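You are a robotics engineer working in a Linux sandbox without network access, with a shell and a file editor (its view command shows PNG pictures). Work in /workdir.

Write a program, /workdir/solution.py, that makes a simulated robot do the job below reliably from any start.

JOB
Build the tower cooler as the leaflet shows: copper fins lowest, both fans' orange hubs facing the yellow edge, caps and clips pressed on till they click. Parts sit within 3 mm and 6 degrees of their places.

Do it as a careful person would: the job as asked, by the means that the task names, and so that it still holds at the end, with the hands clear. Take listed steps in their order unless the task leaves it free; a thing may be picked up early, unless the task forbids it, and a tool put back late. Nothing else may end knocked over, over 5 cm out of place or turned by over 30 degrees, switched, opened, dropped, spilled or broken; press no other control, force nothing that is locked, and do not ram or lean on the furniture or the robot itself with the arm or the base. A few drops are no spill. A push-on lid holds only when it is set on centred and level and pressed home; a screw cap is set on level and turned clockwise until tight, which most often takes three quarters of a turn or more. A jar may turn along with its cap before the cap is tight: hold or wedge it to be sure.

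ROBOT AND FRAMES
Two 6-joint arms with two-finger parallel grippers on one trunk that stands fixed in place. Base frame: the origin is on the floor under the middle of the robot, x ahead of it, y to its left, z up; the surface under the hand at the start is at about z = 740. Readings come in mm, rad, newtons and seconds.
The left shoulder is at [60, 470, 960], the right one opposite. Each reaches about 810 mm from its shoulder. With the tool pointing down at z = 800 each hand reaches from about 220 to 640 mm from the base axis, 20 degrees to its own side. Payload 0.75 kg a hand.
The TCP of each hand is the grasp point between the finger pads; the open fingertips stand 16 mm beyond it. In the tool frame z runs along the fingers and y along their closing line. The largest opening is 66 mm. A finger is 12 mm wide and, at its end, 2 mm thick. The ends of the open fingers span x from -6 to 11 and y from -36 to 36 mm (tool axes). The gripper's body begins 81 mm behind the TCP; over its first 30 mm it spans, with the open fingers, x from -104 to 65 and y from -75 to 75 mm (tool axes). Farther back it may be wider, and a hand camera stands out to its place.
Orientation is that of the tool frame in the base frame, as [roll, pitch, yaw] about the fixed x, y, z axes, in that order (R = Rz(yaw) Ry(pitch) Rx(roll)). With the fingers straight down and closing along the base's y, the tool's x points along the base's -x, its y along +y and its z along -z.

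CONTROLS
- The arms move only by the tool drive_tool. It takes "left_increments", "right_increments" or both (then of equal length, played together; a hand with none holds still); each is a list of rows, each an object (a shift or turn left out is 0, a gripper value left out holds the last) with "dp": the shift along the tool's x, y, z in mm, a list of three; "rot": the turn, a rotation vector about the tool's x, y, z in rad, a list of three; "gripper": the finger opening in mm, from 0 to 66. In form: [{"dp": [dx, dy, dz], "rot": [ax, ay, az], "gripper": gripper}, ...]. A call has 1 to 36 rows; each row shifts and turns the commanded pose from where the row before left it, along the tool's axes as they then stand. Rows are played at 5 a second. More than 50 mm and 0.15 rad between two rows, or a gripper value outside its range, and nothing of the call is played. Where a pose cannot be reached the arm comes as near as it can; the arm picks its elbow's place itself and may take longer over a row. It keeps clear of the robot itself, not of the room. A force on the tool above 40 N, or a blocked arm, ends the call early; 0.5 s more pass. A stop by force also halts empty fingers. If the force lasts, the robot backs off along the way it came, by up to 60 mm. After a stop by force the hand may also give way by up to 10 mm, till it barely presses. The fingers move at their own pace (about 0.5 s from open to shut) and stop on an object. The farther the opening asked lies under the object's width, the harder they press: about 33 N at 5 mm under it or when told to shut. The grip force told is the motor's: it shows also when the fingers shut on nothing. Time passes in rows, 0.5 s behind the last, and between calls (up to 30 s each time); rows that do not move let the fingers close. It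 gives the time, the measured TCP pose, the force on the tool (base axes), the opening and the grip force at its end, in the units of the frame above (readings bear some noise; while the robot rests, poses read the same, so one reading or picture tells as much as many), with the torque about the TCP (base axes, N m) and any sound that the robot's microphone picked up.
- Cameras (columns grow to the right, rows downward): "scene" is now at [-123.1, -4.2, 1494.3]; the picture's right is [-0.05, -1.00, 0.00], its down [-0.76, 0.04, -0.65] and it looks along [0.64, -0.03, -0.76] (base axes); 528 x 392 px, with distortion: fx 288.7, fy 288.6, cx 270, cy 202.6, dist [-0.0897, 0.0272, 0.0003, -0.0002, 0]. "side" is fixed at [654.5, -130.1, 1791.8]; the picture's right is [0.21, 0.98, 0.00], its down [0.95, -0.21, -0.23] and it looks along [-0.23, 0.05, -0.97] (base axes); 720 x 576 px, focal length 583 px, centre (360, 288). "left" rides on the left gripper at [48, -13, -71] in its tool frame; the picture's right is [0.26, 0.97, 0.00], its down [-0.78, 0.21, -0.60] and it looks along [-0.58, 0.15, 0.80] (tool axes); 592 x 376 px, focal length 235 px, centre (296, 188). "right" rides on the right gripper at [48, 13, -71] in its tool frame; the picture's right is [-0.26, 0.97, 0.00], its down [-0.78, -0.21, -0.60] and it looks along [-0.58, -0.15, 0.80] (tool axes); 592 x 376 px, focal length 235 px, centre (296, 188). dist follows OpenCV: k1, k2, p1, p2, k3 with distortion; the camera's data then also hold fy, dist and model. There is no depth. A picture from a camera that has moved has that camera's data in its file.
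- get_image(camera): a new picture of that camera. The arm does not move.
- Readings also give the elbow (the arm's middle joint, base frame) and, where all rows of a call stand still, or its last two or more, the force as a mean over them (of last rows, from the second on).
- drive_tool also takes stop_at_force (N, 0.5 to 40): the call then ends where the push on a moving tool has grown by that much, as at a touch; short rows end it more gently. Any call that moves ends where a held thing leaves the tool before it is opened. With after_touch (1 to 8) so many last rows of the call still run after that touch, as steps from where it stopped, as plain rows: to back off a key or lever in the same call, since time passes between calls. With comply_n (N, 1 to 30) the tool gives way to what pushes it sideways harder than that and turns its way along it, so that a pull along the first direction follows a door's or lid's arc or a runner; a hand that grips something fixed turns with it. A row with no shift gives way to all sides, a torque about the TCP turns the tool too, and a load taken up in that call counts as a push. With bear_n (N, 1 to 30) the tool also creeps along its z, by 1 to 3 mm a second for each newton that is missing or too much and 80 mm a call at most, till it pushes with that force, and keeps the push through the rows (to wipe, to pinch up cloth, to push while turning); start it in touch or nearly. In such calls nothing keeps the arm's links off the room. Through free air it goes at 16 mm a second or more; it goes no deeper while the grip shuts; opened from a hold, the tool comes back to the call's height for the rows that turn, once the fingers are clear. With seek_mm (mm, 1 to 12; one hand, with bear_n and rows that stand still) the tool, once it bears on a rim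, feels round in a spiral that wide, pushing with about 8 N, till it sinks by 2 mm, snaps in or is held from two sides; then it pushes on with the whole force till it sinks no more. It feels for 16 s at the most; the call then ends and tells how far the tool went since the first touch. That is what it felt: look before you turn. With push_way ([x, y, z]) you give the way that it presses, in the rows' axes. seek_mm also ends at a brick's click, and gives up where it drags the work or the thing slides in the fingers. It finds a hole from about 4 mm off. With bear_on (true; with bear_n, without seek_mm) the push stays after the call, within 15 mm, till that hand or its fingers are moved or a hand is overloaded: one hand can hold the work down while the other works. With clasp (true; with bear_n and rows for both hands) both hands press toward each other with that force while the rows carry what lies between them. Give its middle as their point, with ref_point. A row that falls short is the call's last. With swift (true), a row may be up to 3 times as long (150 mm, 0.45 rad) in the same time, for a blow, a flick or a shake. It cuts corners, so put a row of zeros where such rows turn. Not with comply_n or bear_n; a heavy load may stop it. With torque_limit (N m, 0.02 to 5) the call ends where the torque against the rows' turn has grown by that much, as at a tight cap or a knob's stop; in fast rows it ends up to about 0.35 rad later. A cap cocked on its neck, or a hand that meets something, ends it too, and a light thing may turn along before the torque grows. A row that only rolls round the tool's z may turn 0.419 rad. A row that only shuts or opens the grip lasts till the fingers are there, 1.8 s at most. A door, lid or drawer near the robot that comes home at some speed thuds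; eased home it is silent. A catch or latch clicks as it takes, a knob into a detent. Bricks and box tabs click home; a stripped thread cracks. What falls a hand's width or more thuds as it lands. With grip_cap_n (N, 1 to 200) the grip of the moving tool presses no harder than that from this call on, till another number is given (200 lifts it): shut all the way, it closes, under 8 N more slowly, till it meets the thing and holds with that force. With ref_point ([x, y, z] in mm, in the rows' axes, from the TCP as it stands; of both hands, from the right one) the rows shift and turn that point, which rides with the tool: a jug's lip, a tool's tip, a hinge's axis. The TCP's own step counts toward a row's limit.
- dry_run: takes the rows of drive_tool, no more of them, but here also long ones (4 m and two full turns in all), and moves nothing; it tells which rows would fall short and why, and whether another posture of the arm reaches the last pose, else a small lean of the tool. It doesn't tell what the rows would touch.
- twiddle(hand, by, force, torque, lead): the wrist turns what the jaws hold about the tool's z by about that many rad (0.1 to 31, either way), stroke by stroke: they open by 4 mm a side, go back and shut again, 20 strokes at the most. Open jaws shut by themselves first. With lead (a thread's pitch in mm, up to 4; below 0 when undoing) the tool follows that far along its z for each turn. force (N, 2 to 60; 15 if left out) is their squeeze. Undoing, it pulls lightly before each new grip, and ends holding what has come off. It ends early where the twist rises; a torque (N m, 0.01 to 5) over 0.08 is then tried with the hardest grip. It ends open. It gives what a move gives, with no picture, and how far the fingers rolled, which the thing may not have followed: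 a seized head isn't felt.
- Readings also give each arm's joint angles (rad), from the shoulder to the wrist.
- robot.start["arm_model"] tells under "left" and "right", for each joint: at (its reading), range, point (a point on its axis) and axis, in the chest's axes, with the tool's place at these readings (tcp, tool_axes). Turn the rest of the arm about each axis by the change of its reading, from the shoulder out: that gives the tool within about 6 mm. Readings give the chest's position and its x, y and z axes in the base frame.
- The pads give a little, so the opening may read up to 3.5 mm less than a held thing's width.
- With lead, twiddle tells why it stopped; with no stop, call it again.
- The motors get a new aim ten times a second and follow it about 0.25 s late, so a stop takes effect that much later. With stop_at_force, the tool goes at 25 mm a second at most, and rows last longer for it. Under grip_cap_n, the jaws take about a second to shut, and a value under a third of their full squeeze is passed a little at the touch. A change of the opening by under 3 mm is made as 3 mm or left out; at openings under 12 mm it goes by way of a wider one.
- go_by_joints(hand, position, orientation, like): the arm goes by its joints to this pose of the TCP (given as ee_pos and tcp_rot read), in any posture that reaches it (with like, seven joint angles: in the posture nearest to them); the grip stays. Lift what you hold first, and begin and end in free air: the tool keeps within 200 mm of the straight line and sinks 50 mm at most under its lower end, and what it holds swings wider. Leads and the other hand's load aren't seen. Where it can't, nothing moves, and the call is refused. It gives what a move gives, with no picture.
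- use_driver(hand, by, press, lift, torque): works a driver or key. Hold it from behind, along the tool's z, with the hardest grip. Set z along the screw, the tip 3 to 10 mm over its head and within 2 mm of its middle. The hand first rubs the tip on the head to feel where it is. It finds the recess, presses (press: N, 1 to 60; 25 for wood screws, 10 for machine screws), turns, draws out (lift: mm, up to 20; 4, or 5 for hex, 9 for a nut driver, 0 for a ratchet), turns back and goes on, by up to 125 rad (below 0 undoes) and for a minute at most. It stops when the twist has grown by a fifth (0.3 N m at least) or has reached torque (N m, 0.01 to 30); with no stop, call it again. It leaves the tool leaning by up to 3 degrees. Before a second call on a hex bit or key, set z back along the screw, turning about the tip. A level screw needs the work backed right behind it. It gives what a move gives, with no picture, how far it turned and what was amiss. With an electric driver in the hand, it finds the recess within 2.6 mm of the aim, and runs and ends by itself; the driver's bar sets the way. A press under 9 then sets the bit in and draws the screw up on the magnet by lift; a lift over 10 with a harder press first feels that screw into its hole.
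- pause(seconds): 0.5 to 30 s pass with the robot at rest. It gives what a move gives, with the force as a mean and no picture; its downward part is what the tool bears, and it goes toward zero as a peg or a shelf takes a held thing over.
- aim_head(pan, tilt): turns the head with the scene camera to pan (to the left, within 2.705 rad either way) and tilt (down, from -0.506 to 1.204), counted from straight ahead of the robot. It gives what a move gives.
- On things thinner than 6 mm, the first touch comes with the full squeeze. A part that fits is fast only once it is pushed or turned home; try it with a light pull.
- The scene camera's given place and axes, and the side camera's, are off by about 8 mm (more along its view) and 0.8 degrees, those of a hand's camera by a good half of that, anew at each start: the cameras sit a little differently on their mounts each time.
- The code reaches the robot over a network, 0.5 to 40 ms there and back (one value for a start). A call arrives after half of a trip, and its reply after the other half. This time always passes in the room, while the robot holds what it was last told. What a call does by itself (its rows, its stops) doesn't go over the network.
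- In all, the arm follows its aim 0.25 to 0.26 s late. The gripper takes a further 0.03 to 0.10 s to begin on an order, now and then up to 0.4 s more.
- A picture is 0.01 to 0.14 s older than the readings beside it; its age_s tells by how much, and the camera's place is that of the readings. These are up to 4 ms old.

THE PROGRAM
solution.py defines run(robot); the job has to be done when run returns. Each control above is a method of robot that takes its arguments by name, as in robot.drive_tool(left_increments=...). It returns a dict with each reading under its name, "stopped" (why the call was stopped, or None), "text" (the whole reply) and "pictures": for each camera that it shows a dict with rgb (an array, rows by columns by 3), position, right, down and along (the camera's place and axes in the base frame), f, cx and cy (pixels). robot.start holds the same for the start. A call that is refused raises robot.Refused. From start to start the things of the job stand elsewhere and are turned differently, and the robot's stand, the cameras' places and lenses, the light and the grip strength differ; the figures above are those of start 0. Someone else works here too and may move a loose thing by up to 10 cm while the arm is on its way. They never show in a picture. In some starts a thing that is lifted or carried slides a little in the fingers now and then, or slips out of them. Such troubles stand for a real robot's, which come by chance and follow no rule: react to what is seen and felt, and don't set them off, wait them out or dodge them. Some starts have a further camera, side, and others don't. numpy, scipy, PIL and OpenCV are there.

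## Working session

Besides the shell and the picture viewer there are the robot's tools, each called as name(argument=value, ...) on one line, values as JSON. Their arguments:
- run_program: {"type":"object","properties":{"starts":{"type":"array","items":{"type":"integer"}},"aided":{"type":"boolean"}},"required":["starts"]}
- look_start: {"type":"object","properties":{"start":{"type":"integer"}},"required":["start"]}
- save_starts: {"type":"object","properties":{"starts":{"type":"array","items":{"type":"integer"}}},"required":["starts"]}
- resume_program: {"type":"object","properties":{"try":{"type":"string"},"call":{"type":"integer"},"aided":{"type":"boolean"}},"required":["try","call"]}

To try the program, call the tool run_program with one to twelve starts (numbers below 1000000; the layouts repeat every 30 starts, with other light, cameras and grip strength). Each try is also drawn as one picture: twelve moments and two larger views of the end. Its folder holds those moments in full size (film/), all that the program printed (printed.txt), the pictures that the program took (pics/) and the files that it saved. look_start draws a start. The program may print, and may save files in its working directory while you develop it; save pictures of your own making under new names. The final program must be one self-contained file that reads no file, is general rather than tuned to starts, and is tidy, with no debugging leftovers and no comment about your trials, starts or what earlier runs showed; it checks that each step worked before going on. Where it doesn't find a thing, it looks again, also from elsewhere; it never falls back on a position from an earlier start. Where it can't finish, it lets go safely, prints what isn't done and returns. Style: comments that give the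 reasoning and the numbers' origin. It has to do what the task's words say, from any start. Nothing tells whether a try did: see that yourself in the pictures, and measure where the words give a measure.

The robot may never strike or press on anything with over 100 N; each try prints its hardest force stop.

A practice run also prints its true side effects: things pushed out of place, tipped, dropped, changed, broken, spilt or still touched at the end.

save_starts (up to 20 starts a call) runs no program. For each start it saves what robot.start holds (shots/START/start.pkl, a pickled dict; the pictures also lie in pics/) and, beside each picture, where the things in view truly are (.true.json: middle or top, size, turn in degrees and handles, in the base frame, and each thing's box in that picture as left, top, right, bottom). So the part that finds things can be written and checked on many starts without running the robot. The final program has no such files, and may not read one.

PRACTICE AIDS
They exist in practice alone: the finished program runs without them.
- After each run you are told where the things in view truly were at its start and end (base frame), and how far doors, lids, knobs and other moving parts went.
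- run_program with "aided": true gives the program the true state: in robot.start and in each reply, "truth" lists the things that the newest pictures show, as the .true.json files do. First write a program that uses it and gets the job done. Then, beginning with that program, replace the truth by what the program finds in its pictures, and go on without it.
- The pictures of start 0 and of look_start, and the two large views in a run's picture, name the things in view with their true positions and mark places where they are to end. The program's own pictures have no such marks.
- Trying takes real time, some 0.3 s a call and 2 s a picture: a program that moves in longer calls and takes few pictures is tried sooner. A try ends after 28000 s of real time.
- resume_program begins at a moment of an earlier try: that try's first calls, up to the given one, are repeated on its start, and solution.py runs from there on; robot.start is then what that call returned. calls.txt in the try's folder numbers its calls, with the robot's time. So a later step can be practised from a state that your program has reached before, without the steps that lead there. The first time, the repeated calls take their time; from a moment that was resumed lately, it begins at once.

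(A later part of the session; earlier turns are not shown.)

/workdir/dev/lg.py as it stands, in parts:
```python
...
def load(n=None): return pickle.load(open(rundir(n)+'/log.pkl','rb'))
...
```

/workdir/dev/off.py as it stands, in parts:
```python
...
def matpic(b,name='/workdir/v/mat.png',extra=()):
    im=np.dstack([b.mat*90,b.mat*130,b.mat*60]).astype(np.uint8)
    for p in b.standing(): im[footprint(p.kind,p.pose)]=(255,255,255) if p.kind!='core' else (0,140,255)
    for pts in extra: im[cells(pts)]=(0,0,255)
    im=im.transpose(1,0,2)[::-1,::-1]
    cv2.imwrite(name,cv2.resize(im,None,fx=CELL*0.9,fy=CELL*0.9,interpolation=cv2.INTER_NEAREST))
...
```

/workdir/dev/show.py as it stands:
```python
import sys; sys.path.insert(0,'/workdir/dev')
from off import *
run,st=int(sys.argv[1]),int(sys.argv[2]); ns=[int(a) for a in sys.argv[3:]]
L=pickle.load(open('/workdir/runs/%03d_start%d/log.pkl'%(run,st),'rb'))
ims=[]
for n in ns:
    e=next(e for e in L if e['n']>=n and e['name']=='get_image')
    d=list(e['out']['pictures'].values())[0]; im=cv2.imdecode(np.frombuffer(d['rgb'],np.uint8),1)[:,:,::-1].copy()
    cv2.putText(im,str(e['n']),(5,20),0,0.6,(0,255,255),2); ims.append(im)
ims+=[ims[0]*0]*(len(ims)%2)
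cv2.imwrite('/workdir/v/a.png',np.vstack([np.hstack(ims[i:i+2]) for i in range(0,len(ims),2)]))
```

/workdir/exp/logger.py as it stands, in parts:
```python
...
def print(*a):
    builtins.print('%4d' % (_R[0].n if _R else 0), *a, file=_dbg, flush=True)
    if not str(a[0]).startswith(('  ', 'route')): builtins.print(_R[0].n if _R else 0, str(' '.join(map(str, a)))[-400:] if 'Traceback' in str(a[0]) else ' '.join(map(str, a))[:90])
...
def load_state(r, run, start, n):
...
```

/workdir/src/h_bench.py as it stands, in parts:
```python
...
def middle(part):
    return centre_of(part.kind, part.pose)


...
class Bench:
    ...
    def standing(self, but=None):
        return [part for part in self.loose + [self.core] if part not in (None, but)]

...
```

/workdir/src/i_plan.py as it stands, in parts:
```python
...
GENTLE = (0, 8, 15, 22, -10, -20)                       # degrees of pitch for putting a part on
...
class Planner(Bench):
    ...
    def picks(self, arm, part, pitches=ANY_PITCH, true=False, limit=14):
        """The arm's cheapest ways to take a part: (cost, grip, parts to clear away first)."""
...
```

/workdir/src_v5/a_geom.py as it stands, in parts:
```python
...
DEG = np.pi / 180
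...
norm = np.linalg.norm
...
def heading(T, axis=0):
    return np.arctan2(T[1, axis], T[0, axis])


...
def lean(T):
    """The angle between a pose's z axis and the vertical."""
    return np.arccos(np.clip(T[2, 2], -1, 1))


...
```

run_program(starts=[10,11,12,13,14,15,16,17,18,19], aided=true)

```text
start 10: the program ran to its end; ended at 1212 s after 846 calls; force stops 0; side effects: none; picture: runs/042_start10/film.png
truly, at the start (base frame, mm): cooler core middle [519.0, -58.0, 796.0], turned -88.0 degrees; fan cradle middle [353.0, -226.0, 751.0], turned 174.0 degrees; copper fin pack middle [487.0, 116.0, 759.0], turned -80.0 degrees; copper fin pack middle [541.0, 236.0, 759.0], turned -80.0 degrees; aluminium fin pack middle [394.0, 209.0, 759.0], turned -80.0 degrees; aluminium fin pack middle [561.0, 130.0, 759.0], turned -80.0 degrees; aluminium fin pack middle [413.0, 103.0, 759.0], turned -80.0 degrees; aluminium fin pack middle [468.0, 222.0, 759.0], turned -80.0 degrees; top cover middle [395.0, -104.0, 744.0], turned 91.0 degrees; cooler fan middle [435.0, -242.0, 780.0], turned -96.0 degrees; cooler fan middle [631.0, -291.0, 780.0], turned -156.0 degrees; pipe cap middle [616.0, -184.0, 746.0], turned 84.0 degrees; pipe cap middle [320.0, -467.0, 746.0], turned -133.0 degrees; pipe cap middle [667.0, -451.0, 746.0], turned -18.0 degrees; pipe cap middle [659.0, -204.0, 746.0], turned 168.0 degrees; fan clip middle [314.0, -103.0, 746.0], turned 29.0 degrees
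truly, at the end (base frame, mm): cooler core middle [331.0, 5.0, 796.0], turned -78.0 degrees; fan cradle middle [331.0, 6.0, 779.0], turned -78.0 degrees; copper fin pack middle [331.0, 5.0, 788.0], turned -78.0 degrees; copper fin pack middle [331.0, 6.0, 797.0], turned -78.0 degrees; aluminium fin pack middle [331.0, 5.0, 814.0], turned -78.0 degrees; aluminium fin pack middle [331.0, 5.0, 830.0], turned -78.0 degrees; aluminium fin pack middle [331.0, 5.0, 805.0], turned -78.0 degrees; aluminium fin pack middle [331.0, 5.0, 822.0], turned -78.0 degrees; top cover middle [331.0, 5.0, 839.0], turned 102.0 degrees; cooler fan middle [297.0, -1.0, 817.0], turned -78.0 degrees; cooler fan middle [365.0, 12.0, 817.0], turned -78.0 degrees; pipe cap middle [340.0, 24.0, 850.0], turned 107.0 degrees; pipe cap middle [316.0, 19.0, 850.0], turned -62.0 degrees; pipe cap middle [323.0, -14.0, 850.0], turned 37.0 degrees; pipe cap middle [346.0, -9.0, 850.0], turned -153.0 degrees; fan clip middle [324.0, 39.0, 856.0], turned -79.0 degrees
437 DROP aluminium [441. 156. 878.]
438 Once more, as the aluminium was let fall.
527 DROP cap [ 321. -469.  854.]
528 Once more, as the cap was let fall.
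639 DROP fan [ 435. -247.  843.]
640 Once more, as the fan was let fall.
744 DROP clip [ 509. -250.  856.]
745 Once more, as the clip was let fall.
846 built 16 cpu 79

start 11: the program ran to its end; ended at 1067 s after 764 calls; force stops 0; side effects: none; picture: runs/042_start11/film.png
truly, at the start (base frame, mm): cooler core middle [449.0, 31.0, 796.0], turned -95.0 degrees; fan cradle middle [457.0, -115.0, 751.0], turned -111.0 degrees; copper fin pack middle [421.0, 203.0, 759.0], turned -109.0 degrees; copper fin pack middle [527.0, 281.0, 759.0], turned -109.0 degrees; aluminium fin pack middle [385.0, 330.0, 759.0], turned -109.0 degrees; aluminium fin pack middle [491.0, 179.0, 759.0], turned -109.0 degrees; aluminium fin pack middle [350.0, 227.0, 759.0], turned -109.0 degrees; aluminium fin pack middle [456.0, 305.0, 759.0], turned -109.0 degrees; top cover middle [597.0, -112.0, 744.0], turned -105.0 degrees; cooler fan middle [688.0, -329.0, 780.0], turned -150.0 degrees; cooler fan middle [629.0, 37.0, 780.0], turned -68.0 degrees; pipe cap middle [578.0, -5.0, 746.0], turned -7.0 degrees; pipe cap middle [601.0, -108.0, 754.0], turned -85.0 degrees; pipe cap middle [374.0, -227.0, 746.0], turned 174.0 degrees; pipe cap middle [296.0, -101.0, 746.0], turned -150.0 degrees; fan clip middle [383.0, -374.0, 746.0], turned 88.0 degrees
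truly, at the end (base frame, mm): cooler core middle [328.0, 6.0, 796.0], turned -93.0 degrees; fan cradle middle [328.0, 6.0, 779.0], turned 87.0 degrees; copper fin pack middle [328.0, 6.0, 788.0], turned -93.0 degrees; copper fin pack middle [328.0, 6.0, 797.0], turned -93.0 degrees; aluminium fin pack middle [328.0, 7.0, 822.0], turned -93.0 degrees; aluminium fin pack middle [328.0, 6.0, 814.0], turned -93.0 degrees; aluminium fin pack middle [328.0, 7.0, 805.0], turned -93.0 degrees; aluminium fin pack middle [328.0, 6.0, 830.0], turned -93.0 degrees; top cover middle [328.0, 7.0, 839.0], turned -93.0 degrees; cooler fan middle [293.0, 7.0, 817.0], turned -93.0 degrees; cooler fan middle [363.0, 4.0, 817.0], turned -93.0 degrees; pipe cap middle [339.0, -11.0, 850.0], turned -83.0 degrees; pipe cap middle [317.0, 24.0, 850.0], turned -54.0 degrees; pipe cap middle [315.0, -10.0, 850.0], turned -160.0 degrees; pipe cap middle [341.0, 23.0, 850.0], turned -137.0 degrees; fan clip middle [327.0, -28.0, 856.0], turned 88.0 degrees
157 DROP cradle [395. -31. 882.]
158 Once more, as the cradle was let fall.
352 DROP cover [ 606. -112.  818.]
353 Once more, as the cover was let fall.
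421 DROP cap [ 385. -225.  821.]
422 Once more, as the cap was let fall.
593 DROP fan [630.  43. 846.]
594 Once more, as the fan was let fall.
709 DROP clip [ 391. -385.  887.]
710 Once more, as the clip was let fall.
764 built 16 cpu 76

start 12: the program ran to its end; ended at 1381 s after 948 calls; force stops 0; side effects: none; picture: runs/042_start12/film.png
truly, at the start (base frame, mm): cooler core middle [512.0, 31.0, 796.0], turned -87.0 degrees; fan cradle middle [435.0, -129.0, 751.0], turned -152.0 degrees; copper fin pack middle [430.0, 188.0, 759.0], turned -102.0 degrees; copper fin pack middle [525.0, 279.0, 759.0], turned -102.0 degrees; aluminium fin pack middle [378.0, 309.0, 759.0], turned -102.0 degrees; aluminium fin pack middle [503.0, 173.0, 759.0], turned -102.0 degrees; aluminium fin pack middle [356.0, 203.0, 759.0], turned -102.0 degrees; aluminium fin pack middle [452.0, 294.0, 759.0], turned -102.0 degrees; top cover middle [593.0, -112.0, 744.0], turned 144.0 degrees; cooler fan middle [671.0, -270.0, 780.0], turned -99.0 degrees; cooler fan middle [612.0, -255.0, 780.0], turned -109.0 degrees; pipe cap middle [345.0, -85.0, 746.0], turned -128.0 degrees; pipe cap middle [310.0, -164.0, 746.0], turned 82.0 degrees; pipe cap middle [719.0, -320.0, 746.0], turned 22.0 degrees; pipe cap middle [338.0, -214.0, 746.0], turned 100.0 degrees; fan clip middle [628.0, -166.0, 746.0], turned 109.0 degrees
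truly, at the end (base frame, mm): cooler core middle [340.0, 7.0, 796.0], turned -84.0 degrees; fan cradle middle [340.0, 7.0, 779.0], turned -84.0 degrees; copper fin pack middle [340.0, 7.0, 788.0], turned -84.0 degrees; copper fin pack middle [340.0, 7.0, 797.0], turned -84.0 degrees; aluminium fin pack middle [340.0, 7.0, 822.0], turned -84.0 degrees; aluminium fin pack middle [340.0, 7.0, 814.0], turned -84.0 degrees; aluminium fin pack middle [340.0, 7.0, 805.0], turned -84.0 degrees; aluminium fin pack middle [340.0, 7.0, 830.0], turned -84.0 degrees; top cover middle [340.0, 7.0, 839.0], turned -84.0 degrees; cooler fan middle [304.0, 4.0, 817.0], turned -84.0 degrees; cooler fan middle [375.0, 11.0, 817.0], turned -84.0 degrees; pipe cap middle [350.0, 25.0, 850.0], turned -124.0 degrees; pipe cap middle [330.0, -11.0, 850.0], turned 106.0 degrees; pipe cap middle [354.0, -9.0, 850.0], turned 70.0 degrees; pipe cap middle [326.0, 23.0, 850.0], turned 121.0 degrees; fan clip middle [343.0, -27.0, 856.0], turned 96.0 degrees
381 DROP aluminium [469. 138. 878.]
382 Once more, as the aluminium was let fall.
542 DROP cap [ 304. -167.  821.]
543 Once more, as the cap was let fall.
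669 DROP fan [ 472. -190.  879.]
670 Once more, as the fan was let fall.
891 DROP clip [ 587. -163.  888.]
892 Once more, as the clip was let fall.
948 built 16 cpu 92

start 13: the program ran to its end; ended at 1268 s after 880 calls; force stops 0; side effects: none; picture: runs/042_start13/film.png
truly, at the start (base frame, mm): cooler core middle [434.0, 51.0, 796.0], turned -81.0 degrees; fan cradle middle [575.0, 3.0, 751.0], turned 1.0 degrees; copper fin pack middle [382.0, 219.0, 759.0], turned -91.0 degrees; copper fin pack middle [458.0, 326.0, 759.0], turned -91.0 degrees; aluminium fin pack middle [308.0, 328.0, 759.0], turned -91.0 degrees; aluminium fin pack middle [457.0, 218.0, 759.0], turned -91.0 degrees; aluminium fin pack middle [307.0, 220.0, 759.0], turned -91.0 degrees; aluminium fin pack middle [383.0, 327.0, 759.0], turned -91.0 degrees; top cover middle [278.0, 108.0, 744.0], turned -169.0 degrees; cooler fan middle [461.0, -95.0, 780.0], turned 57.0 degrees; cooler fan middle [584.0, -325.0, 780.0], turned 76.0 degrees; pipe cap middle [254.0, -264.0, 746.0], turned -22.0 degrees; pipe cap middle [286.0, -262.0, 746.0], turned -131.0 degrees; pipe cap middle [326.0, 51.0, 746.0], turned -102.0 degrees; pipe cap middle [352.0, -295.0, 754.0], turned -93.0 degrees; fan clip middle [335.0, -104.0, 746.0], turned 154.0 degrees
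truly, at the end (base frame, mm): cooler core middle [317.0, -4.0, 796.0], turned -89.0 degrees; fan cradle middle [317.0, -5.0, 779.0], turned -89.0 degrees; copper fin pack middle [317.0, -5.0, 788.0], turned -89.0 degrees; copper fin pack middle [317.0, -4.0, 797.0], turned -88.0 degrees; aluminium fin pack middle [317.0, -5.0, 822.0], turned -89.0 degrees; aluminium fin pack middle [317.0, -5.0, 814.0], turned -89.0 degrees; aluminium fin pack middle [317.0, -5.0, 805.0], turned -89.0 degrees; aluminium fin pack middle [317.0, -5.0, 830.0], turned -89.0 degrees; top cover middle [317.0, -5.0, 839.0], turned 92.0 degrees; cooler fan middle [352.0, -4.0, 817.0], turned -4.0 degrees; cooler fan middle [281.0, -5.0, 817.0], turned -89.0 degrees; pipe cap middle [305.0, -22.0, 850.0], turned -7.0 degrees; pipe cap middle [329.0, -21.0, 850.0], turned -98.0 degrees; pipe cap middle [329.0, 13.0, 850.0], turned -133.0 degrees; pipe cap middle [305.0, 12.0, 850.0], turned -63.0 degrees; fan clip middle [318.0, -38.0, 856.0], turned 91.0 degrees
203 Once more, as the core is not where it was.
238 DROP cradle [581.  -2. 812.]
239 Once more, as the cradle was let fall.
373 DROP aluminium [453. 200. 877.]
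374 Once more, as the aluminium was let fall.
585 DROP cap [ 316. -178.  887.]
586 Once more, as the cap was let fall.
595 Once more, as the cap is not where it was.
604 Once more, as the cap is not where it was.
613 Once more, as the cap is not where it was.
658 DROP fan [289. -76. 887.]
659 Once more, as the fan was let fall.
823 DROP clip [ 477. -128.  885.]
824 Once more, as the clip was let fall.
880 built 16 cpu 85

start 14: the program ran to its end; ended at 1175 s after 809 calls; force stops 0; side effects: none; picture: runs/042_start14/film.png
truly, at the start (base frame, mm): cooler core middle [479.0, -60.0, 796.0], turned -89.0 degrees; fan cradle middle [370.0, -245.0, 751.0], turned 29.0 degrees; copper fin pack middle [402.0, 97.0, 759.0], turned -101.0 degrees; copper fin pack middle [497.0, 188.0, 759.0], turned -101.0 degrees; aluminium fin pack middle [350.0, 218.0, 759.0], turned -101.0 degrees; aluminium fin pack middle [476.0, 82.0, 759.0], turned -101.0 degrees; aluminium fin pack middle [328.0, 112.0, 759.0], turned -101.0 degrees; aluminium fin pack middle [423.0, 203.0, 759.0], turned -101.0 degrees; top cover middle [313.0, -35.0, 744.0], turned 124.0 degrees; cooler fan middle [587.0, -104.0, 780.0], turned -104.0 degrees; cooler fan middle [522.0, -263.0, 780.0], turned -16.0 degrees; pipe cap middle [672.0, -419.0, 746.0], turned 54.0 degrees; pipe cap middle [545.0, -213.0, 746.0], turned -113.0 degrees; pipe cap middle [651.0, -472.0, 746.0], turned -84.0 degrees; pipe cap middle [587.0, -366.0, 746.0], turned 35.0 degrees; fan clip middle [365.0, -394.0, 752.0], turned 169.0 degrees
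truly, at the end (base frame, mm): cooler core middle [337.0, -37.0, 796.0], turned -91.0 degrees; fan cradle middle [337.0, -37.0, 779.0], turned 89.0 degrees; copper fin pack middle [337.0, -38.0, 788.0], turned 89.0 degrees; copper fin pack middle [337.0, -38.0, 797.0], turned 89.0 degrees; aluminium fin pack middle [337.0, -37.0, 822.0], turned 89.0 degrees; aluminium fin pack middle [337.0, -37.0, 814.0], turned 89.0 degrees; aluminium fin pack middle [337.0, -37.0, 805.0], turned -91.0 degrees; aluminium fin pack middle [337.0, -37.0, 830.0], turned -91.0 degrees; top cover middle [337.0, -37.0, 839.0], turned 89.0 degrees; cooler fan middle [372.0, -38.0, 817.0], turned -91.0 degrees; cooler fan middle [302.0, -37.0, 817.0], turned -91.0 degrees; pipe cap middle [348.0, -54.0, 850.0], turned 111.0 degrees; pipe cap middle [324.0, -54.0, 850.0], turned -111.0 degrees; pipe cap middle [349.0, -21.0, 850.0], turned -23.0 degrees; pipe cap middle [325.0, -20.0, 850.0], turned 79.0 degrees; fan clip middle [337.0, -3.0, 856.0], turned -91.0 degrees
154 Once more, as the core is not where it was.
261 DROP copper [376.  65. 881.]
262 Once more, as the copper was let fall.
562 DROP cap [ 671. -413.  790.]
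563 Once more, as the cap was let fall.
639 DROP fan [ 581. -104.  785.]
640 Once more, as the fan was let fall.
751 DROP clip [ 327. -250.  892.]
752 Once more, as the clip was let fall.
809 built 16 cpu 77

start 15: the program ran to its end; ended at 1199 s after 830 calls; force stops 0; side effects: none; picture: runs/042_start15/film.png
truly, at the start (base frame, mm): cooler core middle [422.0, 77.0, 796.0], turned 71.0 degrees; fan cradle middle [309.0, -63.0, 751.0], turned -89.0 degrees; copper fin pack middle [482.0, 262.0, 759.0], turned -73.0 degrees; copper fin pack middle [522.0, 387.0, 759.0], turned -73.0 degrees; aluminium fin pack middle [379.0, 343.0, 759.0], turned -73.0 degrees; aluminium fin pack middle [554.0, 284.0, 759.0], turned -73.0 degrees; aluminium fin pack middle [411.0, 239.0, 759.0], turned -73.0 degrees; aluminium fin pack middle [450.0, 365.0, 759.0], turned -73.0 degrees; top cover middle [508.0, -119.0, 744.0], turned -117.0 degrees; cooler fan middle [558.0, 35.0, 780.0], turned 64.0 degrees; cooler fan middle [517.0, -265.0, 780.0], turned -150.0 degrees; pipe cap middle [323.0, -134.0, 746.0], turned 82.0 degrees; pipe cap middle [385.0, -342.0, 746.0], turned 142.0 degrees; pipe cap middle [398.0, -88.0, 746.0], turned 91.0 degrees; fan clip middle [676.0, -190.0, 746.0], turned -157.0 degrees; fan clip middle [505.0, -117.0, 754.0], turned -86.0 degrees
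truly, at the end (base frame, mm): cooler core middle [330.0, 20.0, 796.0], turned 59.0 degrees; fan cradle middle [330.0, 20.0, 779.0], turned -121.0 degrees; copper fin pack middle [330.0, 20.0, 788.0], turned -121.0 degrees; copper fin pack middle [330.0, 20.0, 797.0], turned -121.0 degrees; aluminium fin pack middle [330.0, 20.0, 805.0], turned -121.0 degrees; aluminium fin pack middle [330.0, 20.0, 814.0], turned -121.0 degrees; aluminium fin pack middle [330.0, 20.0, 830.0], turned 59.0 degrees; aluminium fin pack middle [330.0, 20.0, 822.0], turned -121.0 degrees; top cover middle [330.0, 20.0, 839.0], turned -121.0 degrees; cooler fan middle [361.0, 2.0, 817.0], turned 59.0 degrees; cooler fan middle [300.0, 38.0, 817.0], turned 59.0 degrees; pipe cap middle [328.0, 40.0, 850.0], turned 34.0 degrees; pipe cap middle [311.0, 11.0, 850.0], turned 170.0 degrees; pipe cap middle [332.0, -1.0, 850.0], turned -21.0 degrees; pipe cap middle [349.0, 28.0, 850.0], turned 163.0 degrees; fan clip middle [348.0, 49.0, 856.0], turned 59.0 degrees
124 DROP cradle [ 299. -162.  888.]
125 Once more, as the cradle was let fall.
135 Once more, as the core is not where it was.
268 DROP aluminium [340. 117. 882.]
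269 Once more, as the aluminium was let fall.
485 DROP cap [ 402. -199.  886.]
486 Once more, as the cap was let fall.
654 DROP fan [ 506. -239.  880.]
655 Once more, as the fan was let fall.
775 DROP clip [ 619. -225.  888.]
776 Once more, as the clip was let fall.
830 built 16 cpu 87

start 16: the program ran to its end; ended at 1306 s after 934 calls; force stops 0; side effects: none; picture: runs/042_start16/film.png
truly, at the start (base frame, mm): cooler core middle [365.0, -26.0, 796.0], turned 139.0 degrees; fan cradle middle [328.0, -188.0, 751.0], turned 11.0 degrees; copper fin pack middle [464.0, 168.0, 759.0], turned -81.0 degrees; copper fin pack middle [520.0, 287.0, 759.0], turned -81.0 degrees; aluminium fin pack middle [372.0, 263.0, 759.0], turned -81.0 degrees; aluminium fin pack middle [538.0, 180.0, 759.0], turned -81.0 degrees; aluminium fin pack middle [390.0, 156.0, 759.0], turned -81.0 degrees; aluminium fin pack middle [446.0, 275.0, 759.0], turned -81.0 degrees; top cover middle [454.0, -160.0, 744.0], turned -178.0 degrees; cooler fan middle [552.0, -277.0, 780.0], turned -43.0 degrees; cooler fan middle [537.0, 56.0, 780.0], turned -23.0 degrees; pipe cap middle [608.0, -162.0, 746.0], turned -162.0 degrees; pipe cap middle [535.0, -387.0, 746.0], turned 173.0 degrees; pipe cap middle [559.0, -192.0, 746.0], turned -54.0 degrees; pipe cap middle [319.0, -342.0, 754.0], turned 65.0 degrees; fan clip middle [395.0, -340.0, 754.0], turned -79.0 degrees
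truly, at the end (base frame, mm): cooler core middle [314.0, -5.0, 796.0], turned 133.0 degrees; fan cradle middle [314.0, -6.0, 779.0], turned 133.0 degrees; copper fin pack middle [314.0, -6.0, 788.0], turned -47.0 degrees; copper fin pack middle [314.0, -6.0, 797.0], turned -47.0 degrees; aluminium fin pack middle [314.0, -6.0, 814.0], turned -47.0 degrees; aluminium fin pack middle [314.0, -6.0, 830.0], turned -47.0 degrees; aluminium fin pack middle [314.0, -6.0, 805.0], turned -47.0 degrees; aluminium fin pack middle [314.0, -6.0, 822.0], turned -47.0 degrees; top cover middle [314.0, -6.0, 839.0], turned -47.0 degrees; cooler fan middle [340.0, 18.0, 817.0], turned 133.0 degrees; cooler fan middle [376.0, 46.0, 780.0], turned -137.0 degrees; pipe cap middle [294.0, -1.0, 850.0], turned -129.0 degrees; pipe cap middle [335.0, -10.0, 850.0], turned -142.0 degrees; pipe cap middle [317.0, -26.0, 850.0], turned -18.0 degrees; pipe cap middle [312.0, 15.0, 850.0], turned 95.0 degrees; fan clip middle [395.0, -340.0, 754.0], turned -79.0 degrees
106 DROP cradle [307. -84. 883.]
107 Once more, as the cradle was let fall.
169 DROP copper [490. 194. 881.]
170 Once more, as the copper was let fall.
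206 Once more, as the left arm stopped in row 7 (left hand): the held thing left the tool.
222 Once more, as the fingers met something beside the copper.
231 Once more, as the fingers met something beside the copper.
381 DROP cap [ 373. -170.  889.]
382 Once more, as the cap was let fall.
447 Once more, as the right arm stopped in row 7 (right hand): the held thing left the tool.
515 Once more, as the right arm stopped in row 6 (right hand): the held thing left the tool.
647 Once more, as the fan does not go into its pocket.
701 DROP fan [480.  78. 884.]
702 Once more, as the fan was let fall.
927 FAIL a fan cannot be found
934 built 13 cpu 98

start 17: the program ran to its end; ended at 1313 s after 891 calls; force stops 0; side effects: none; picture: runs/042_start17/film.png
truly, at the start (base frame, mm): cooler core middle [500.0, 65.0, 796.0], turned -90.0 degrees; fan cradle middle [448.0, -84.0, 751.0], turned -92.0 degrees; copper fin pack middle [543.0, 245.0, 759.0], turned -97.0 degrees; copper fin pack middle [630.0, 343.0, 759.0], turned -97.0 degrees; aluminium fin pack middle [481.0, 361.0, 759.0], turned -97.0 degrees; aluminium fin pack middle [617.0, 236.0, 759.0], turned -97.0 degrees; aluminium fin pack middle [468.0, 254.0, 759.0], turned -97.0 degrees; aluminium fin pack middle [556.0, 352.0, 759.0], turned -97.0 degrees; top cover middle [614.0, 71.0, 744.0], turned 171.0 degrees; cooler fan middle [447.0, -345.0, 780.0], turned -31.0 degrees; cooler fan middle [370.0, 30.0, 780.0], turned -103.0 degrees; pipe cap middle [555.0, -298.0, 746.0], turned 167.0 degrees; pipe cap middle [599.0, -116.0, 746.0], turned -50.0 degrees; pipe cap middle [399.0, 127.0, 746.0], turned 179.0 degrees; pipe cap middle [617.0, -295.0, 746.0], turned -27.0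 degrees; fan clip middle [338.0, -283.0, 749.0], turned 153.0 degrees
truly, at the end (base frame, mm): cooler core middle [348.0, -19.0, 796.0], turned -66.0 degrees; fan cradle middle [348.0, -20.0, 779.0], turned -65.0 degrees; copper fin pack middle [348.0, -19.0, 788.0], turned -65.0 degrees; copper fin pack middle [348.0, -19.0, 797.0], turned -65.0 degrees; aluminium fin pack middle [348.0, -19.0, 814.0], turned -66.0 degrees; aluminium fin pack middle [348.0, -19.0, 830.0], turned -66.0 degrees; aluminium fin pack middle [348.0, -20.0, 805.0], turned -66.0 degrees; aluminium fin pack middle [348.0, -19.0, 822.0], turned -66.0 degrees; top cover middle [348.0, -19.0, 839.0], turned 114.0 degrees; cooler fan middle [380.0, -4.0, 817.0], turned 115.0 degrees; cooler fan middle [316.0, -35.0, 817.0], turned -66.0 degrees; pipe cap middle [330.0, -9.0, 850.0], turned -149.0 degrees; pipe cap middle [366.0, -30.0, 850.0], turned -20.0 degrees; pipe cap middle [352.0, 1.0, 850.0], turned -177.0 degrees; pipe cap middle [344.0, -40.0, 850.0], turned 17.0 degrees; fan clip middle [334.0, 12.0, 856.0], turned 114.0 degrees
183 Once more, as the core is not where it was.
319 DROP copper [538. 230. 880.]
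320 Once more, as the copper was let fall.
560 DROP cap [384.  77. 881.]
561 Once more, as the cap was let fall.
674 Once more, as the right arm stopped in row 6 (right hand): the held thing left the tool.
730 DROP fan [ 475. -203.  885.]
731 Once more, as the fan was let fall.
823 DROP clip [ 354. -214.  904.]
824 Once more, as the clip was let fall.
885 FAIL the clip has fallen where it cannot be taken
891 built 15 cpu 97

start 18: the program ran to its end; ended at 1429 s after 958 calls; force stops 0; side effects: none; picture: runs/042_start18/film.png
truly, at the start (base frame, mm): cooler core middle [380.0, 10.0, 796.0], turned 2.0 degrees; fan cradle middle [357.0, -134.0, 751.0], turned 97.0 degrees; copper fin pack middle [502.0, 204.0, 759.0], turned -104.0 degrees; copper fin pack middle [601.0, 291.0, 759.0], turned -104.0 degrees; aluminium fin pack middle [455.0, 327.0, 759.0], turned -104.0 degrees; aluminium fin pack middle [575.0, 186.0, 759.0], turned -104.0 degrees; aluminium fin pack middle [429.0, 222.0, 759.0], turned -104.0 degrees; aluminium fin pack middle [528.0, 309.0, 759.0], turned -104.0 degrees; top cover middle [678.0, -308.0, 744.0], turned 131.0 degrees; cooler fan middle [642.0, -133.0, 780.0], turned -156.0 degrees; cooler fan middle [568.0, -10.0, 780.0], turned -160.0 degrees; pipe cap middle [667.0, -275.0, 754.0], turned 30.0 degrees; pipe cap middle [576.0, -134.0, 746.0], turned -103.0 degrees; pipe cap middle [482.0, -120.0, 746.0], turned -153.0 degrees; pipe cap middle [618.0, 38.0, 746.0], turned -175.0 degrees; fan clip middle [464.0, -379.0, 750.0], turned -59.0 degrees
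truly, at the end (base frame, mm): cooler core middle [345.0, -3.0, 796.0], turned 2.0 degrees; fan cradle middle [346.0, -2.0, 779.0], turned 2.0 degrees; copper fin pack middle [346.0, -2.0, 788.0], turned 2.0 degrees; copper fin pack middle [346.0, -2.0, 797.0], turned 2.0 degrees; aluminium fin pack middle [345.0, -2.0, 814.0], turned 2.0 degrees; aluminium fin pack middle [346.0, -2.0, 830.0], turned 2.0 degrees; aluminium fin pack middle [345.0, -2.0, 805.0], turned 2.0 degrees; aluminium fin pack middle [345.0, -2.0, 822.0], turned 2.0 degrees; top cover middle [346.0, -2.0, 839.0], turned -178.0 degrees; cooler fan middle [345.0, 33.0, 817.0], turned 2.0 degrees; cooler fan middle [347.0, -37.0, 817.0], turned -178.0 degrees; pipe cap middle [329.0, -15.0, 850.0], turned 68.0 degrees; pipe cap middle [328.0, 9.0, 850.0], turned -66.0 degrees; pipe cap middle [363.0, -14.0, 850.0], turned -147.0 degrees; pipe cap middle [362.0, 10.0, 850.0], turned -67.0 degrees; fan clip middle [311.0, -4.0, 856.0], turned 2.0 degrees
116 Once more, as the left arm stopped in row 7 (left hand): the held thing left the tool.
166 Once more, as the left arm stopped in row 26 (left hand): the held thing left the tool.
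205 DROP aluminium [423. 223. 880.]
206 Once more, as the aluminium was let fall.
445 DROP cap [559.  61. 881.]
446 Once more, as the cap was let fall.
465 Once more, as the cap lies otherwise than it seemed.
538 DROP fan [ 504. -104.  893.]
539 Once more, as the fan was let fall.
883 DROP clip [ 297. -332.  886.]
884 Once more, as the clip was let fall.
958 built 16 cpu 86

start 19: the program ran to its end; ended at 1096 s after 786 calls; force stops 0; side effects: none; picture: runs/042_start19/film.png
truly, at the start (base frame, mm): cooler core middle [355.0, -71.0, 796.0], turned 32.0 degrees; fan cradle middle [325.0, -247.0, 751.0], turned -89.0 degrees; copper fin pack middle [464.0, 109.0, 759.0], turned -76.0 degrees; copper fin pack middle [510.0, 232.0, 759.0], turned -76.0 degrees; aluminium fin pack middle [365.0, 195.0, 759.0], turned -76.0 degrees; aluminium fin pack middle [537.0, 127.0, 759.0], turned -76.0 degrees; aluminium fin pack middle [392.0, 90.0, 759.0], turned -76.0 degrees; aluminium fin pack middle [438.0, 214.0, 759.0], turned -76.0 degrees; top cover middle [640.0, -406.0, 744.0], turned 21.0 degrees; cooler fan middle [499.0, -229.0, 780.0], turned -130.0 degrees; cooler fan middle [503.0, -107.0, 780.0], turned -153.0 degrees; pipe cap middle [422.0, -444.0, 754.0], turned 42.0 degrees; pipe cap middle [405.0, -209.0, 746.0], turned -111.0 degrees; pipe cap middle [491.0, -433.0, 746.0], turned -60.0 degrees; pipe cap middle [572.0, -66.0, 746.0], turned 26.0 degrees; fan clip middle [488.0, -509.0, 746.0], turned -81.0 degrees
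truly, at the end (base frame, mm): cooler core middle [328.0, -22.0, 796.0], turned 59.0 degrees; fan cradle middle [327.0, -22.0, 779.0], turned -121.0 degrees; copper fin pack middle [327.0, -22.0, 788.0], turned -121.0 degrees; copper fin pack middle [327.0, -22.0, 797.0], turned -121.0 degrees; aluminium fin pack middle [327.0, -22.0, 814.0], turned -121.0 degrees; aluminium fin pack middle [328.0, -22.0, 830.0], turned -121.0 degrees; aluminium fin pack middle [328.0, -22.0, 805.0], turned -121.0 degrees; aluminium fin pack middle [327.0, -21.0, 822.0], turned -121.0 degrees; top cover middle [328.0, -22.0, 839.0], turned 59.0 degrees; cooler fan middle [357.0, -41.0, 817.0], turned 60.0 degrees; cooler fan middle [297.0, -3.0, 817.0], turned 59.0 degrees; pipe cap middle [329.0, -43.0, 850.0], turned 102.0 degrees; pipe cap middle [309.0, -30.0, 850.0], turned -98.0 degrees; pipe cap middle [347.0, -13.0, 850.0], turned 0.0 degrees; pipe cap middle [326.0, -1.0, 850.0], turned 44.0 degrees; fan clip middle [464.0, -349.0, 746.0], turned 7.0 degrees
276 DROP cover [ 576. -242.  877.]
277 Once more, as the cover was let fall.
366 DROP cap [ 396. -187.  880.]
367 Once more, as the cap was let fall.
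487 DROP fan [ 397. -171.  851.]
488 Once more, as the fan was let fall.
580 DROP clip [ 520. -360.  896.]
581 Once more, as the clip was let fall.
779 FAIL a clip cannot be found
786 built 14 cpu 75
```

```bash
cd /workdir && cat > dev/endtruth.py <<'EOF'
import sys,pickle
run=int(sys.argv[1]); key=sys.argv[2]
for st in sys.argv[3:]:
    L=pickle.load(open('/workdir/runs/%03d_start%s/log.pkl'%(run,st),'rb'))
    tr=[e['out']['truth'] for e in L if e['out'].get('truth')][-1]
    print(st,[(t['centre'],t['yaw'],t['tilt']) for t in tr if key in t['name'] or 'core' in t['name']])
EOF
python dev/endtruth.py 42 'cooler fan' 13 16 17 18 | cut -c1-250; python dev/endtruth.py 42 'clip' 17 19 | cut -c1-250; awk '$1>=690' runs/042_start16/debug.txt | cut -c1-170 | head -30; awk '$1>=820' runs/042_start17/debug.txt | cut -c1-170 | head -20;  awk '$1>=575' runs/042_start19/debug.txt | cut -c1-170 | head -20
```

```text
13 [([317.0, -4.0, 796.0], -89.0, 0), ([352.0, -4.0, 817.0], -4.0, 90), ([281.0, -5.0, 817.0], -89.0, 0)]
16 [([314.0, -5.0, 796.0], 133.0, 0), ([340.0, 18.0, 817.0], 133.0, 0), ([376.0, 46.0, 780.0], -137.0, 90)]
17 [([348.0, -19.0, 796.0], -66.0, 0), ([380.0, -4.0, 817.0], 115.0, 180), ([316.0, -35.0, 817.0], -66.0, 0)]
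18 [([345.0, -3.0, 796.0], 2.0, 0), ([345.0, 33.0, 817.0], 2.0, 0), ([347.0, -37.0, 817.0], -178.0, 180)]
17 [([348.0, -19.0, 796.0], -66.0, 0), ([334.0, 12.0, 856.0], 114.0, 0)]
19 [([328.0, -22.0, 796.0], 59.0, 0), ([464.0, -349.0, 746.0], 7.0, 96)]
 690    measure core 0.7 366 [ 1.59  1.55  1.55 -0.2   0.02  0.03] [0.   0.57 0.58]
 690    over_seat fan 0.73 282 0 [-0.09  0.4  -0.32  0.35 -0.12 -0.02]
 690    near [-0.09  0.4  -0.32  0.35 -0.12 -0.02]
 690   STEP 13 fan
 692    measure fan 0.81 359 [ 0.28 -0.15  0.07 -0.07 -0.08  0.25] [0.82 0.72]
 694    measure fan 0.82 310 [-0.34 -0.23  0.89  0.02  0.17  0.37] [0.98 0.62]
 698    pick fan left pitch 15 skew 0 miss [0.29 1.08 0.62] width 24.2 25 24.3
 700    load fan 0.93 262 [ 1.06 -0.18  0.49 -0.2  -0.03 -0.19]
 701 DROP fan [480.  78. 884.]
 702    heard: thud
 702 Once more, as the fan was let fall.
 709    examine fan [387.9   73.43 777.07] 13 [(0.8, True)] 0.0
 715    examine fan [493.3  135.96 780.21] 4 [(0.75, True)] 0.0
 724    examine fan [ 312.33 -315.72  785.36] 28 [(0.67, False), (0.69, True)] 0.0
 728    examine fan [311.97 -18.24 782.76] 17 [(0.67, False), (0.84, True)] 0.0
 734    examine fan [343.5  -53.94 789.29] 11 [(0.91, True), (0.73, False)] 0.0
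 738    examine fan [342.88 -59.43 840.81] 5 [(0.88, True)] 0.0
 748    examine fan [ 684.38 -637.63  786.68] 22 [(0.74, True)] 0.0
 754    examine fan [ 535.03 -534.03  787.51] 6 [(0.68, True)] 0.0
 760    examine fan [ 357.57 -637.68  769.38] 4 [(0.83, True), (0.74, True)] 0.0
 764    examine fan [ 357.57 -637.68  769.38] 4 [(0.83, True), (0.74, True)] 0.0
 768    examine fan [ 354.29 -583.41  800.13] 20 [(0.76, True), (0.72, False)] 0.0
 774    examine fan [ 325.97 -392.16  772.11] 11 [(0.78, True)] 0.0
 778    examine fan [ 311.97 -326.05  794.73] 19 [(0.78, True)] 0.0
 782    examine fan [ 296.08 -345.66  806.23] 19 [(0.77, False), (0.82, True)] 0.0
 790    examine fan [ 709.53 -148.45  781.69] 14 [(0.67, True), (0.67, False), (0.66, False)] 0.39
 794    examine fan [398.38 -27.25 828.16] 21 [(0.68, True)] 0.0
 803    examine fan [299.33  68.8  880.27] 11 [(0.76, True), (0.76, False)] 0.0
 807    examine fan [310.19  56.68 818.  ] 18 [(0.71, True), (0.68, False)] 0.0
 813    examine fan [368.5  159.16 779.11] 2 [(0.72, True)] 0.0
 820    pick clip right pitch 0 skew 0 miss [ 0.13  0.6  -2.27] width 9.0 9.3 25.2
 822    load clip 0.55 101 [ 0.29  0.13 -1.07 -0.56 -0.62  0.08]
 822    LOAD clip 0.71 97 [-1.73  2.08 -0.8  -0.46 -0.54 -0.08]
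 822    meeting right [380. -80. 950.] 119.99999999999999 45.0
 823 DROP clip [ 354. -214.  904.]
 824    heard: thud
 824 Once more, as the clip was let fall.
 831    examine clip [ 349.56 -209.65  748.18] 91 [(0.88, True), (0.86, True), (0.85, True)] 0.0
 833    measure clip 0.79 210 [ 0.89 -1.19 -1.21 -0.46 -2.31  1.07] [0.95 0.89]
 835    measure clip 0.81 170 [-0.1   0.15 -0.08 -0.16  3.38 -0.77] [0.9  0.78]
 839    pick clip right pitch 0 skew 0 miss [ 1.02 -0.2  -0.2 ] width 9.0 9.3 25.3
 841    load clip 0.78 100 [-1.55 -0.37 -0.48 -0.42 -0.57  0.44]
 841    meeting right [380. -80. 950.] 119.99999999999999 45.0
 843    load clip 0.7 101 [ 1.01  0.02 -0.06 -0.16 -0.49 -0.33]
 845    sees 0.88 253 [-2.84  2.08  0.84 -0.39  3.31  2.53]
 847    sees 0.84 236 [ 0.27 -1.25  0.58  0.16 -0.19  0.12]
 853    took [ 1.04  0.68 -0.39  0.13  0.32 -0.25] 9.0
 857    load clip 0.83 113 [-0.18 -0.2  -1.04 -0.01  0.16  0.52]
 857    vantage 0.76 [25.   25.    0.07]
 860    load clip 0.8 113 [-0.02  0.04  0.17  0.12  0.19 -0.25]
 577    pick clip right pitch 0 skew 0 miss [ 0.75 -0.63 -0.35] width 9.0 9.3 33.2
 579    load clip 0.74 85 [-0.44 -0.27 -0.01  0.35  0.24 -0.14]
 579    meeting right [430.   0. 950.] 59.99999999999999 45.0
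 580 DROP clip [ 520. -360.  896.]
 581    heard: thud
 581 Once more, as the clip was let fall.
 588    examine clip [ 462.35 -349.17  744.2 ] 82 [(0.8, True), (0.78, False), (0.79, False)] 0.0
 594    examine clip [ 469.15 -348.52  736.98] 3 [(0.91, True), (0.88, False), (0.83, False)] 0.0
 602    examine clip [ 457.19 -350.48  777.22] 79 [(0.71, False), (0.81, True), (0.78, False)] 0.0
 606    examine clip [ 278.73 -467.92  739.02] 11 [(0.72, False), (0.9, True), (0.74, True)] 0.0
 610    examine clip [ 280.11 -483.45  731.59] 169 [(0.72, True), (0.9, False), (0.74, False), (0.95, True)] 0.0
 616    examine clip [ 459.88 -309.29  759.22] 25 [(0.68, True)] 0.0
 622    examine clip [ 706.65 -171.26  762.03] 23 [(0.84, True), (0.71, False), (0.73, False)] 0.0
 628    examine clip [ 711.73 -123.82  758.3 ] 158 [(0.81, True), (0.68, False)] 0.0
 632    examine clip [ 714.01 -175.55  755.23] 22 [(0.84, True)] 0.0
 636    examine clip [ 763.51 -109.62  724.5 ] 14 [(0.76, False), (0.78, True), (0.78, False)] 0.0
 644    examine clip [ 462.57 -349.98  743.45] 92 [(0.68, False), (0.69, False), (0.77, True)] 0.0
 652    examine clip [ 279.85 -473.03  733.98] 13 [(0.66, False), (0.95, True), (0.95, True)] 0.0
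 658    examine clip [ 706.67 -105.68  752.69] 14 [(0.81, True), (0.67, False)] 0.0
 662    examine clip [ 724.96 -161.58  758.53] 175 [(0.8, False), (0.68, False), (0.87, True)] 0.0
```

```bash
cd /workdir && awk '$1>=860' runs/042_start17/debug.txt | cut -c1-170 | head -30; python dev/show.py 42 19 583 585 587 590 592 594
```

```text
 860    load clip 0.8 113 [-0.02  0.04  0.17  0.12  0.19 -0.25]
 860    measure core 0.83 613 [-0.7  -0.48  0.3  -0.32  0.42 -0.15] [0.   1.   0.58]
 867    hover h 2 miss [ 0.81 -0.01 -0.23]
 868    sinks to 5.0: 7.8 [ 0.62 -0.79  0.42  0.25 -0.1 ] False
 869    stir 7.8 -> 4.4 [0.62 0.79] [-0.3, 2.0, 0.0] False
 870    stir 4.4 -> -0.2 [0.61 0.71] [-0.7, 1.2, 0.5] False
 871    push 6 [ 0.71  0.71 -0.52] [1.5, -2.8, 10.1] 8.8 False
 872    push 9 [ 0.61  0.71 -0.52] [0.7, -0.4, 10.3] 8.8 False
 873    push 12 [ 0.71  0.71 -0.72] [1.2, -2.3, 14.8] 8.8 False
 874    heard: snap
 874    push 14 [ 0.71  0.51 -1.62] [0.6, -0.4, 13.4] 8.8 True
 876   STEP 15 clip
 876    push along clip [  0.86  -7.89  -8.19 -27.05   0.    -2.84]
 885    measure clip 0.83 259 [  3.64   7.72 -10.54  13.26   0.24   1.43] [1. 1.]
 885 FAIL the clip has fallen where it cannot be taken
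 891 built 15 cpu 97
```

View /workdir/v/a.png

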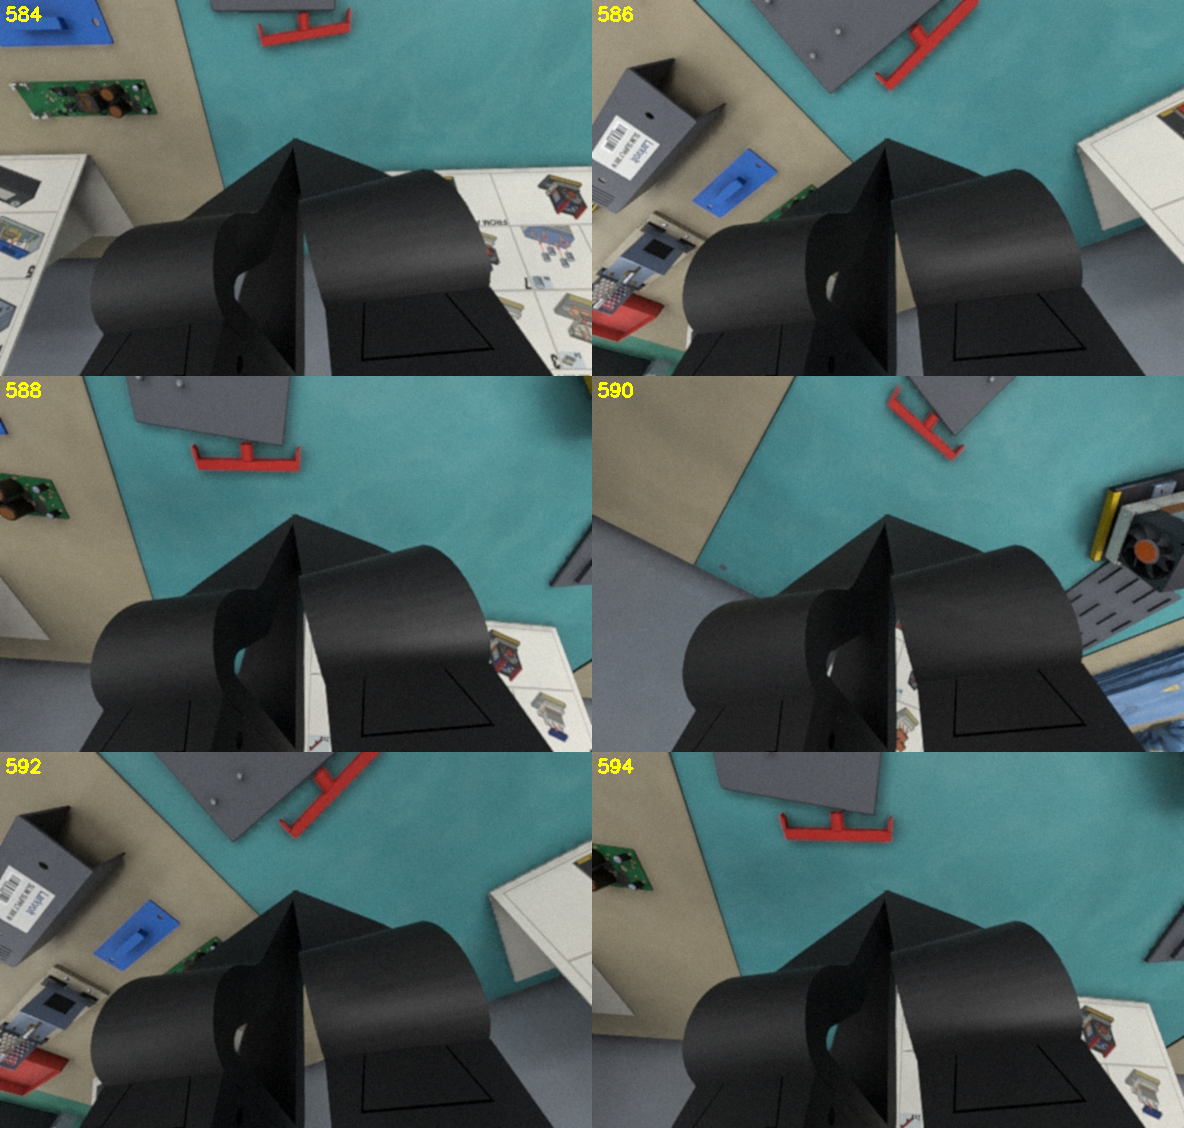

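```bash
cd /workdir && python dev/show.py 42 16 704 707 711 713; cp v/a.png v/b.png; python dev/show.py 42 17 885 886; python - <<'EOF'
import cv2,numpy as np
cv2.imwrite('/workdir/v/a.png',np.vstack([cv2.imread('/workdir/v/b.png'),cv2.imread('/workdir/v/a.png')]))
EOF
cat > /tmp/t.py <<'EOF'
import sys; sys.path.insert(0,'/workdir/dev')
from off import *
for n in (876,885):
    b=load_state(None,42,17,n)
    for p in b.standing(): print(p.kind,middle(p).round(),round(lean(p.pose)/DEG),round(heading(p.pose,1)/DEG),p.flat)
    c=b.loose[0]
    print([(a.side,len(b.picks(a,c)),len(b.picks(a,c,GENTLE,True)),norm(middle(c)[:2]-a.shoulder[:2]).round()) for a in b.arms])
matpic(b)
EOF
python /tmp/t.py
```

```text
clip [645. -66. 747.] 96 -86 True
core [351. -20. 796.] 1 24 True
[('left', 0, 0, np.float64(793.0)), ('right', 0, 0, np.float64(710.0))]
clip [666. -62. 744.] 96 -72 True
core [351. -20. 796.] 1 24 True
[('left', 0, 0, np.float64(806.0)), ('right', 0, 0, np.float64(731.0))]
```

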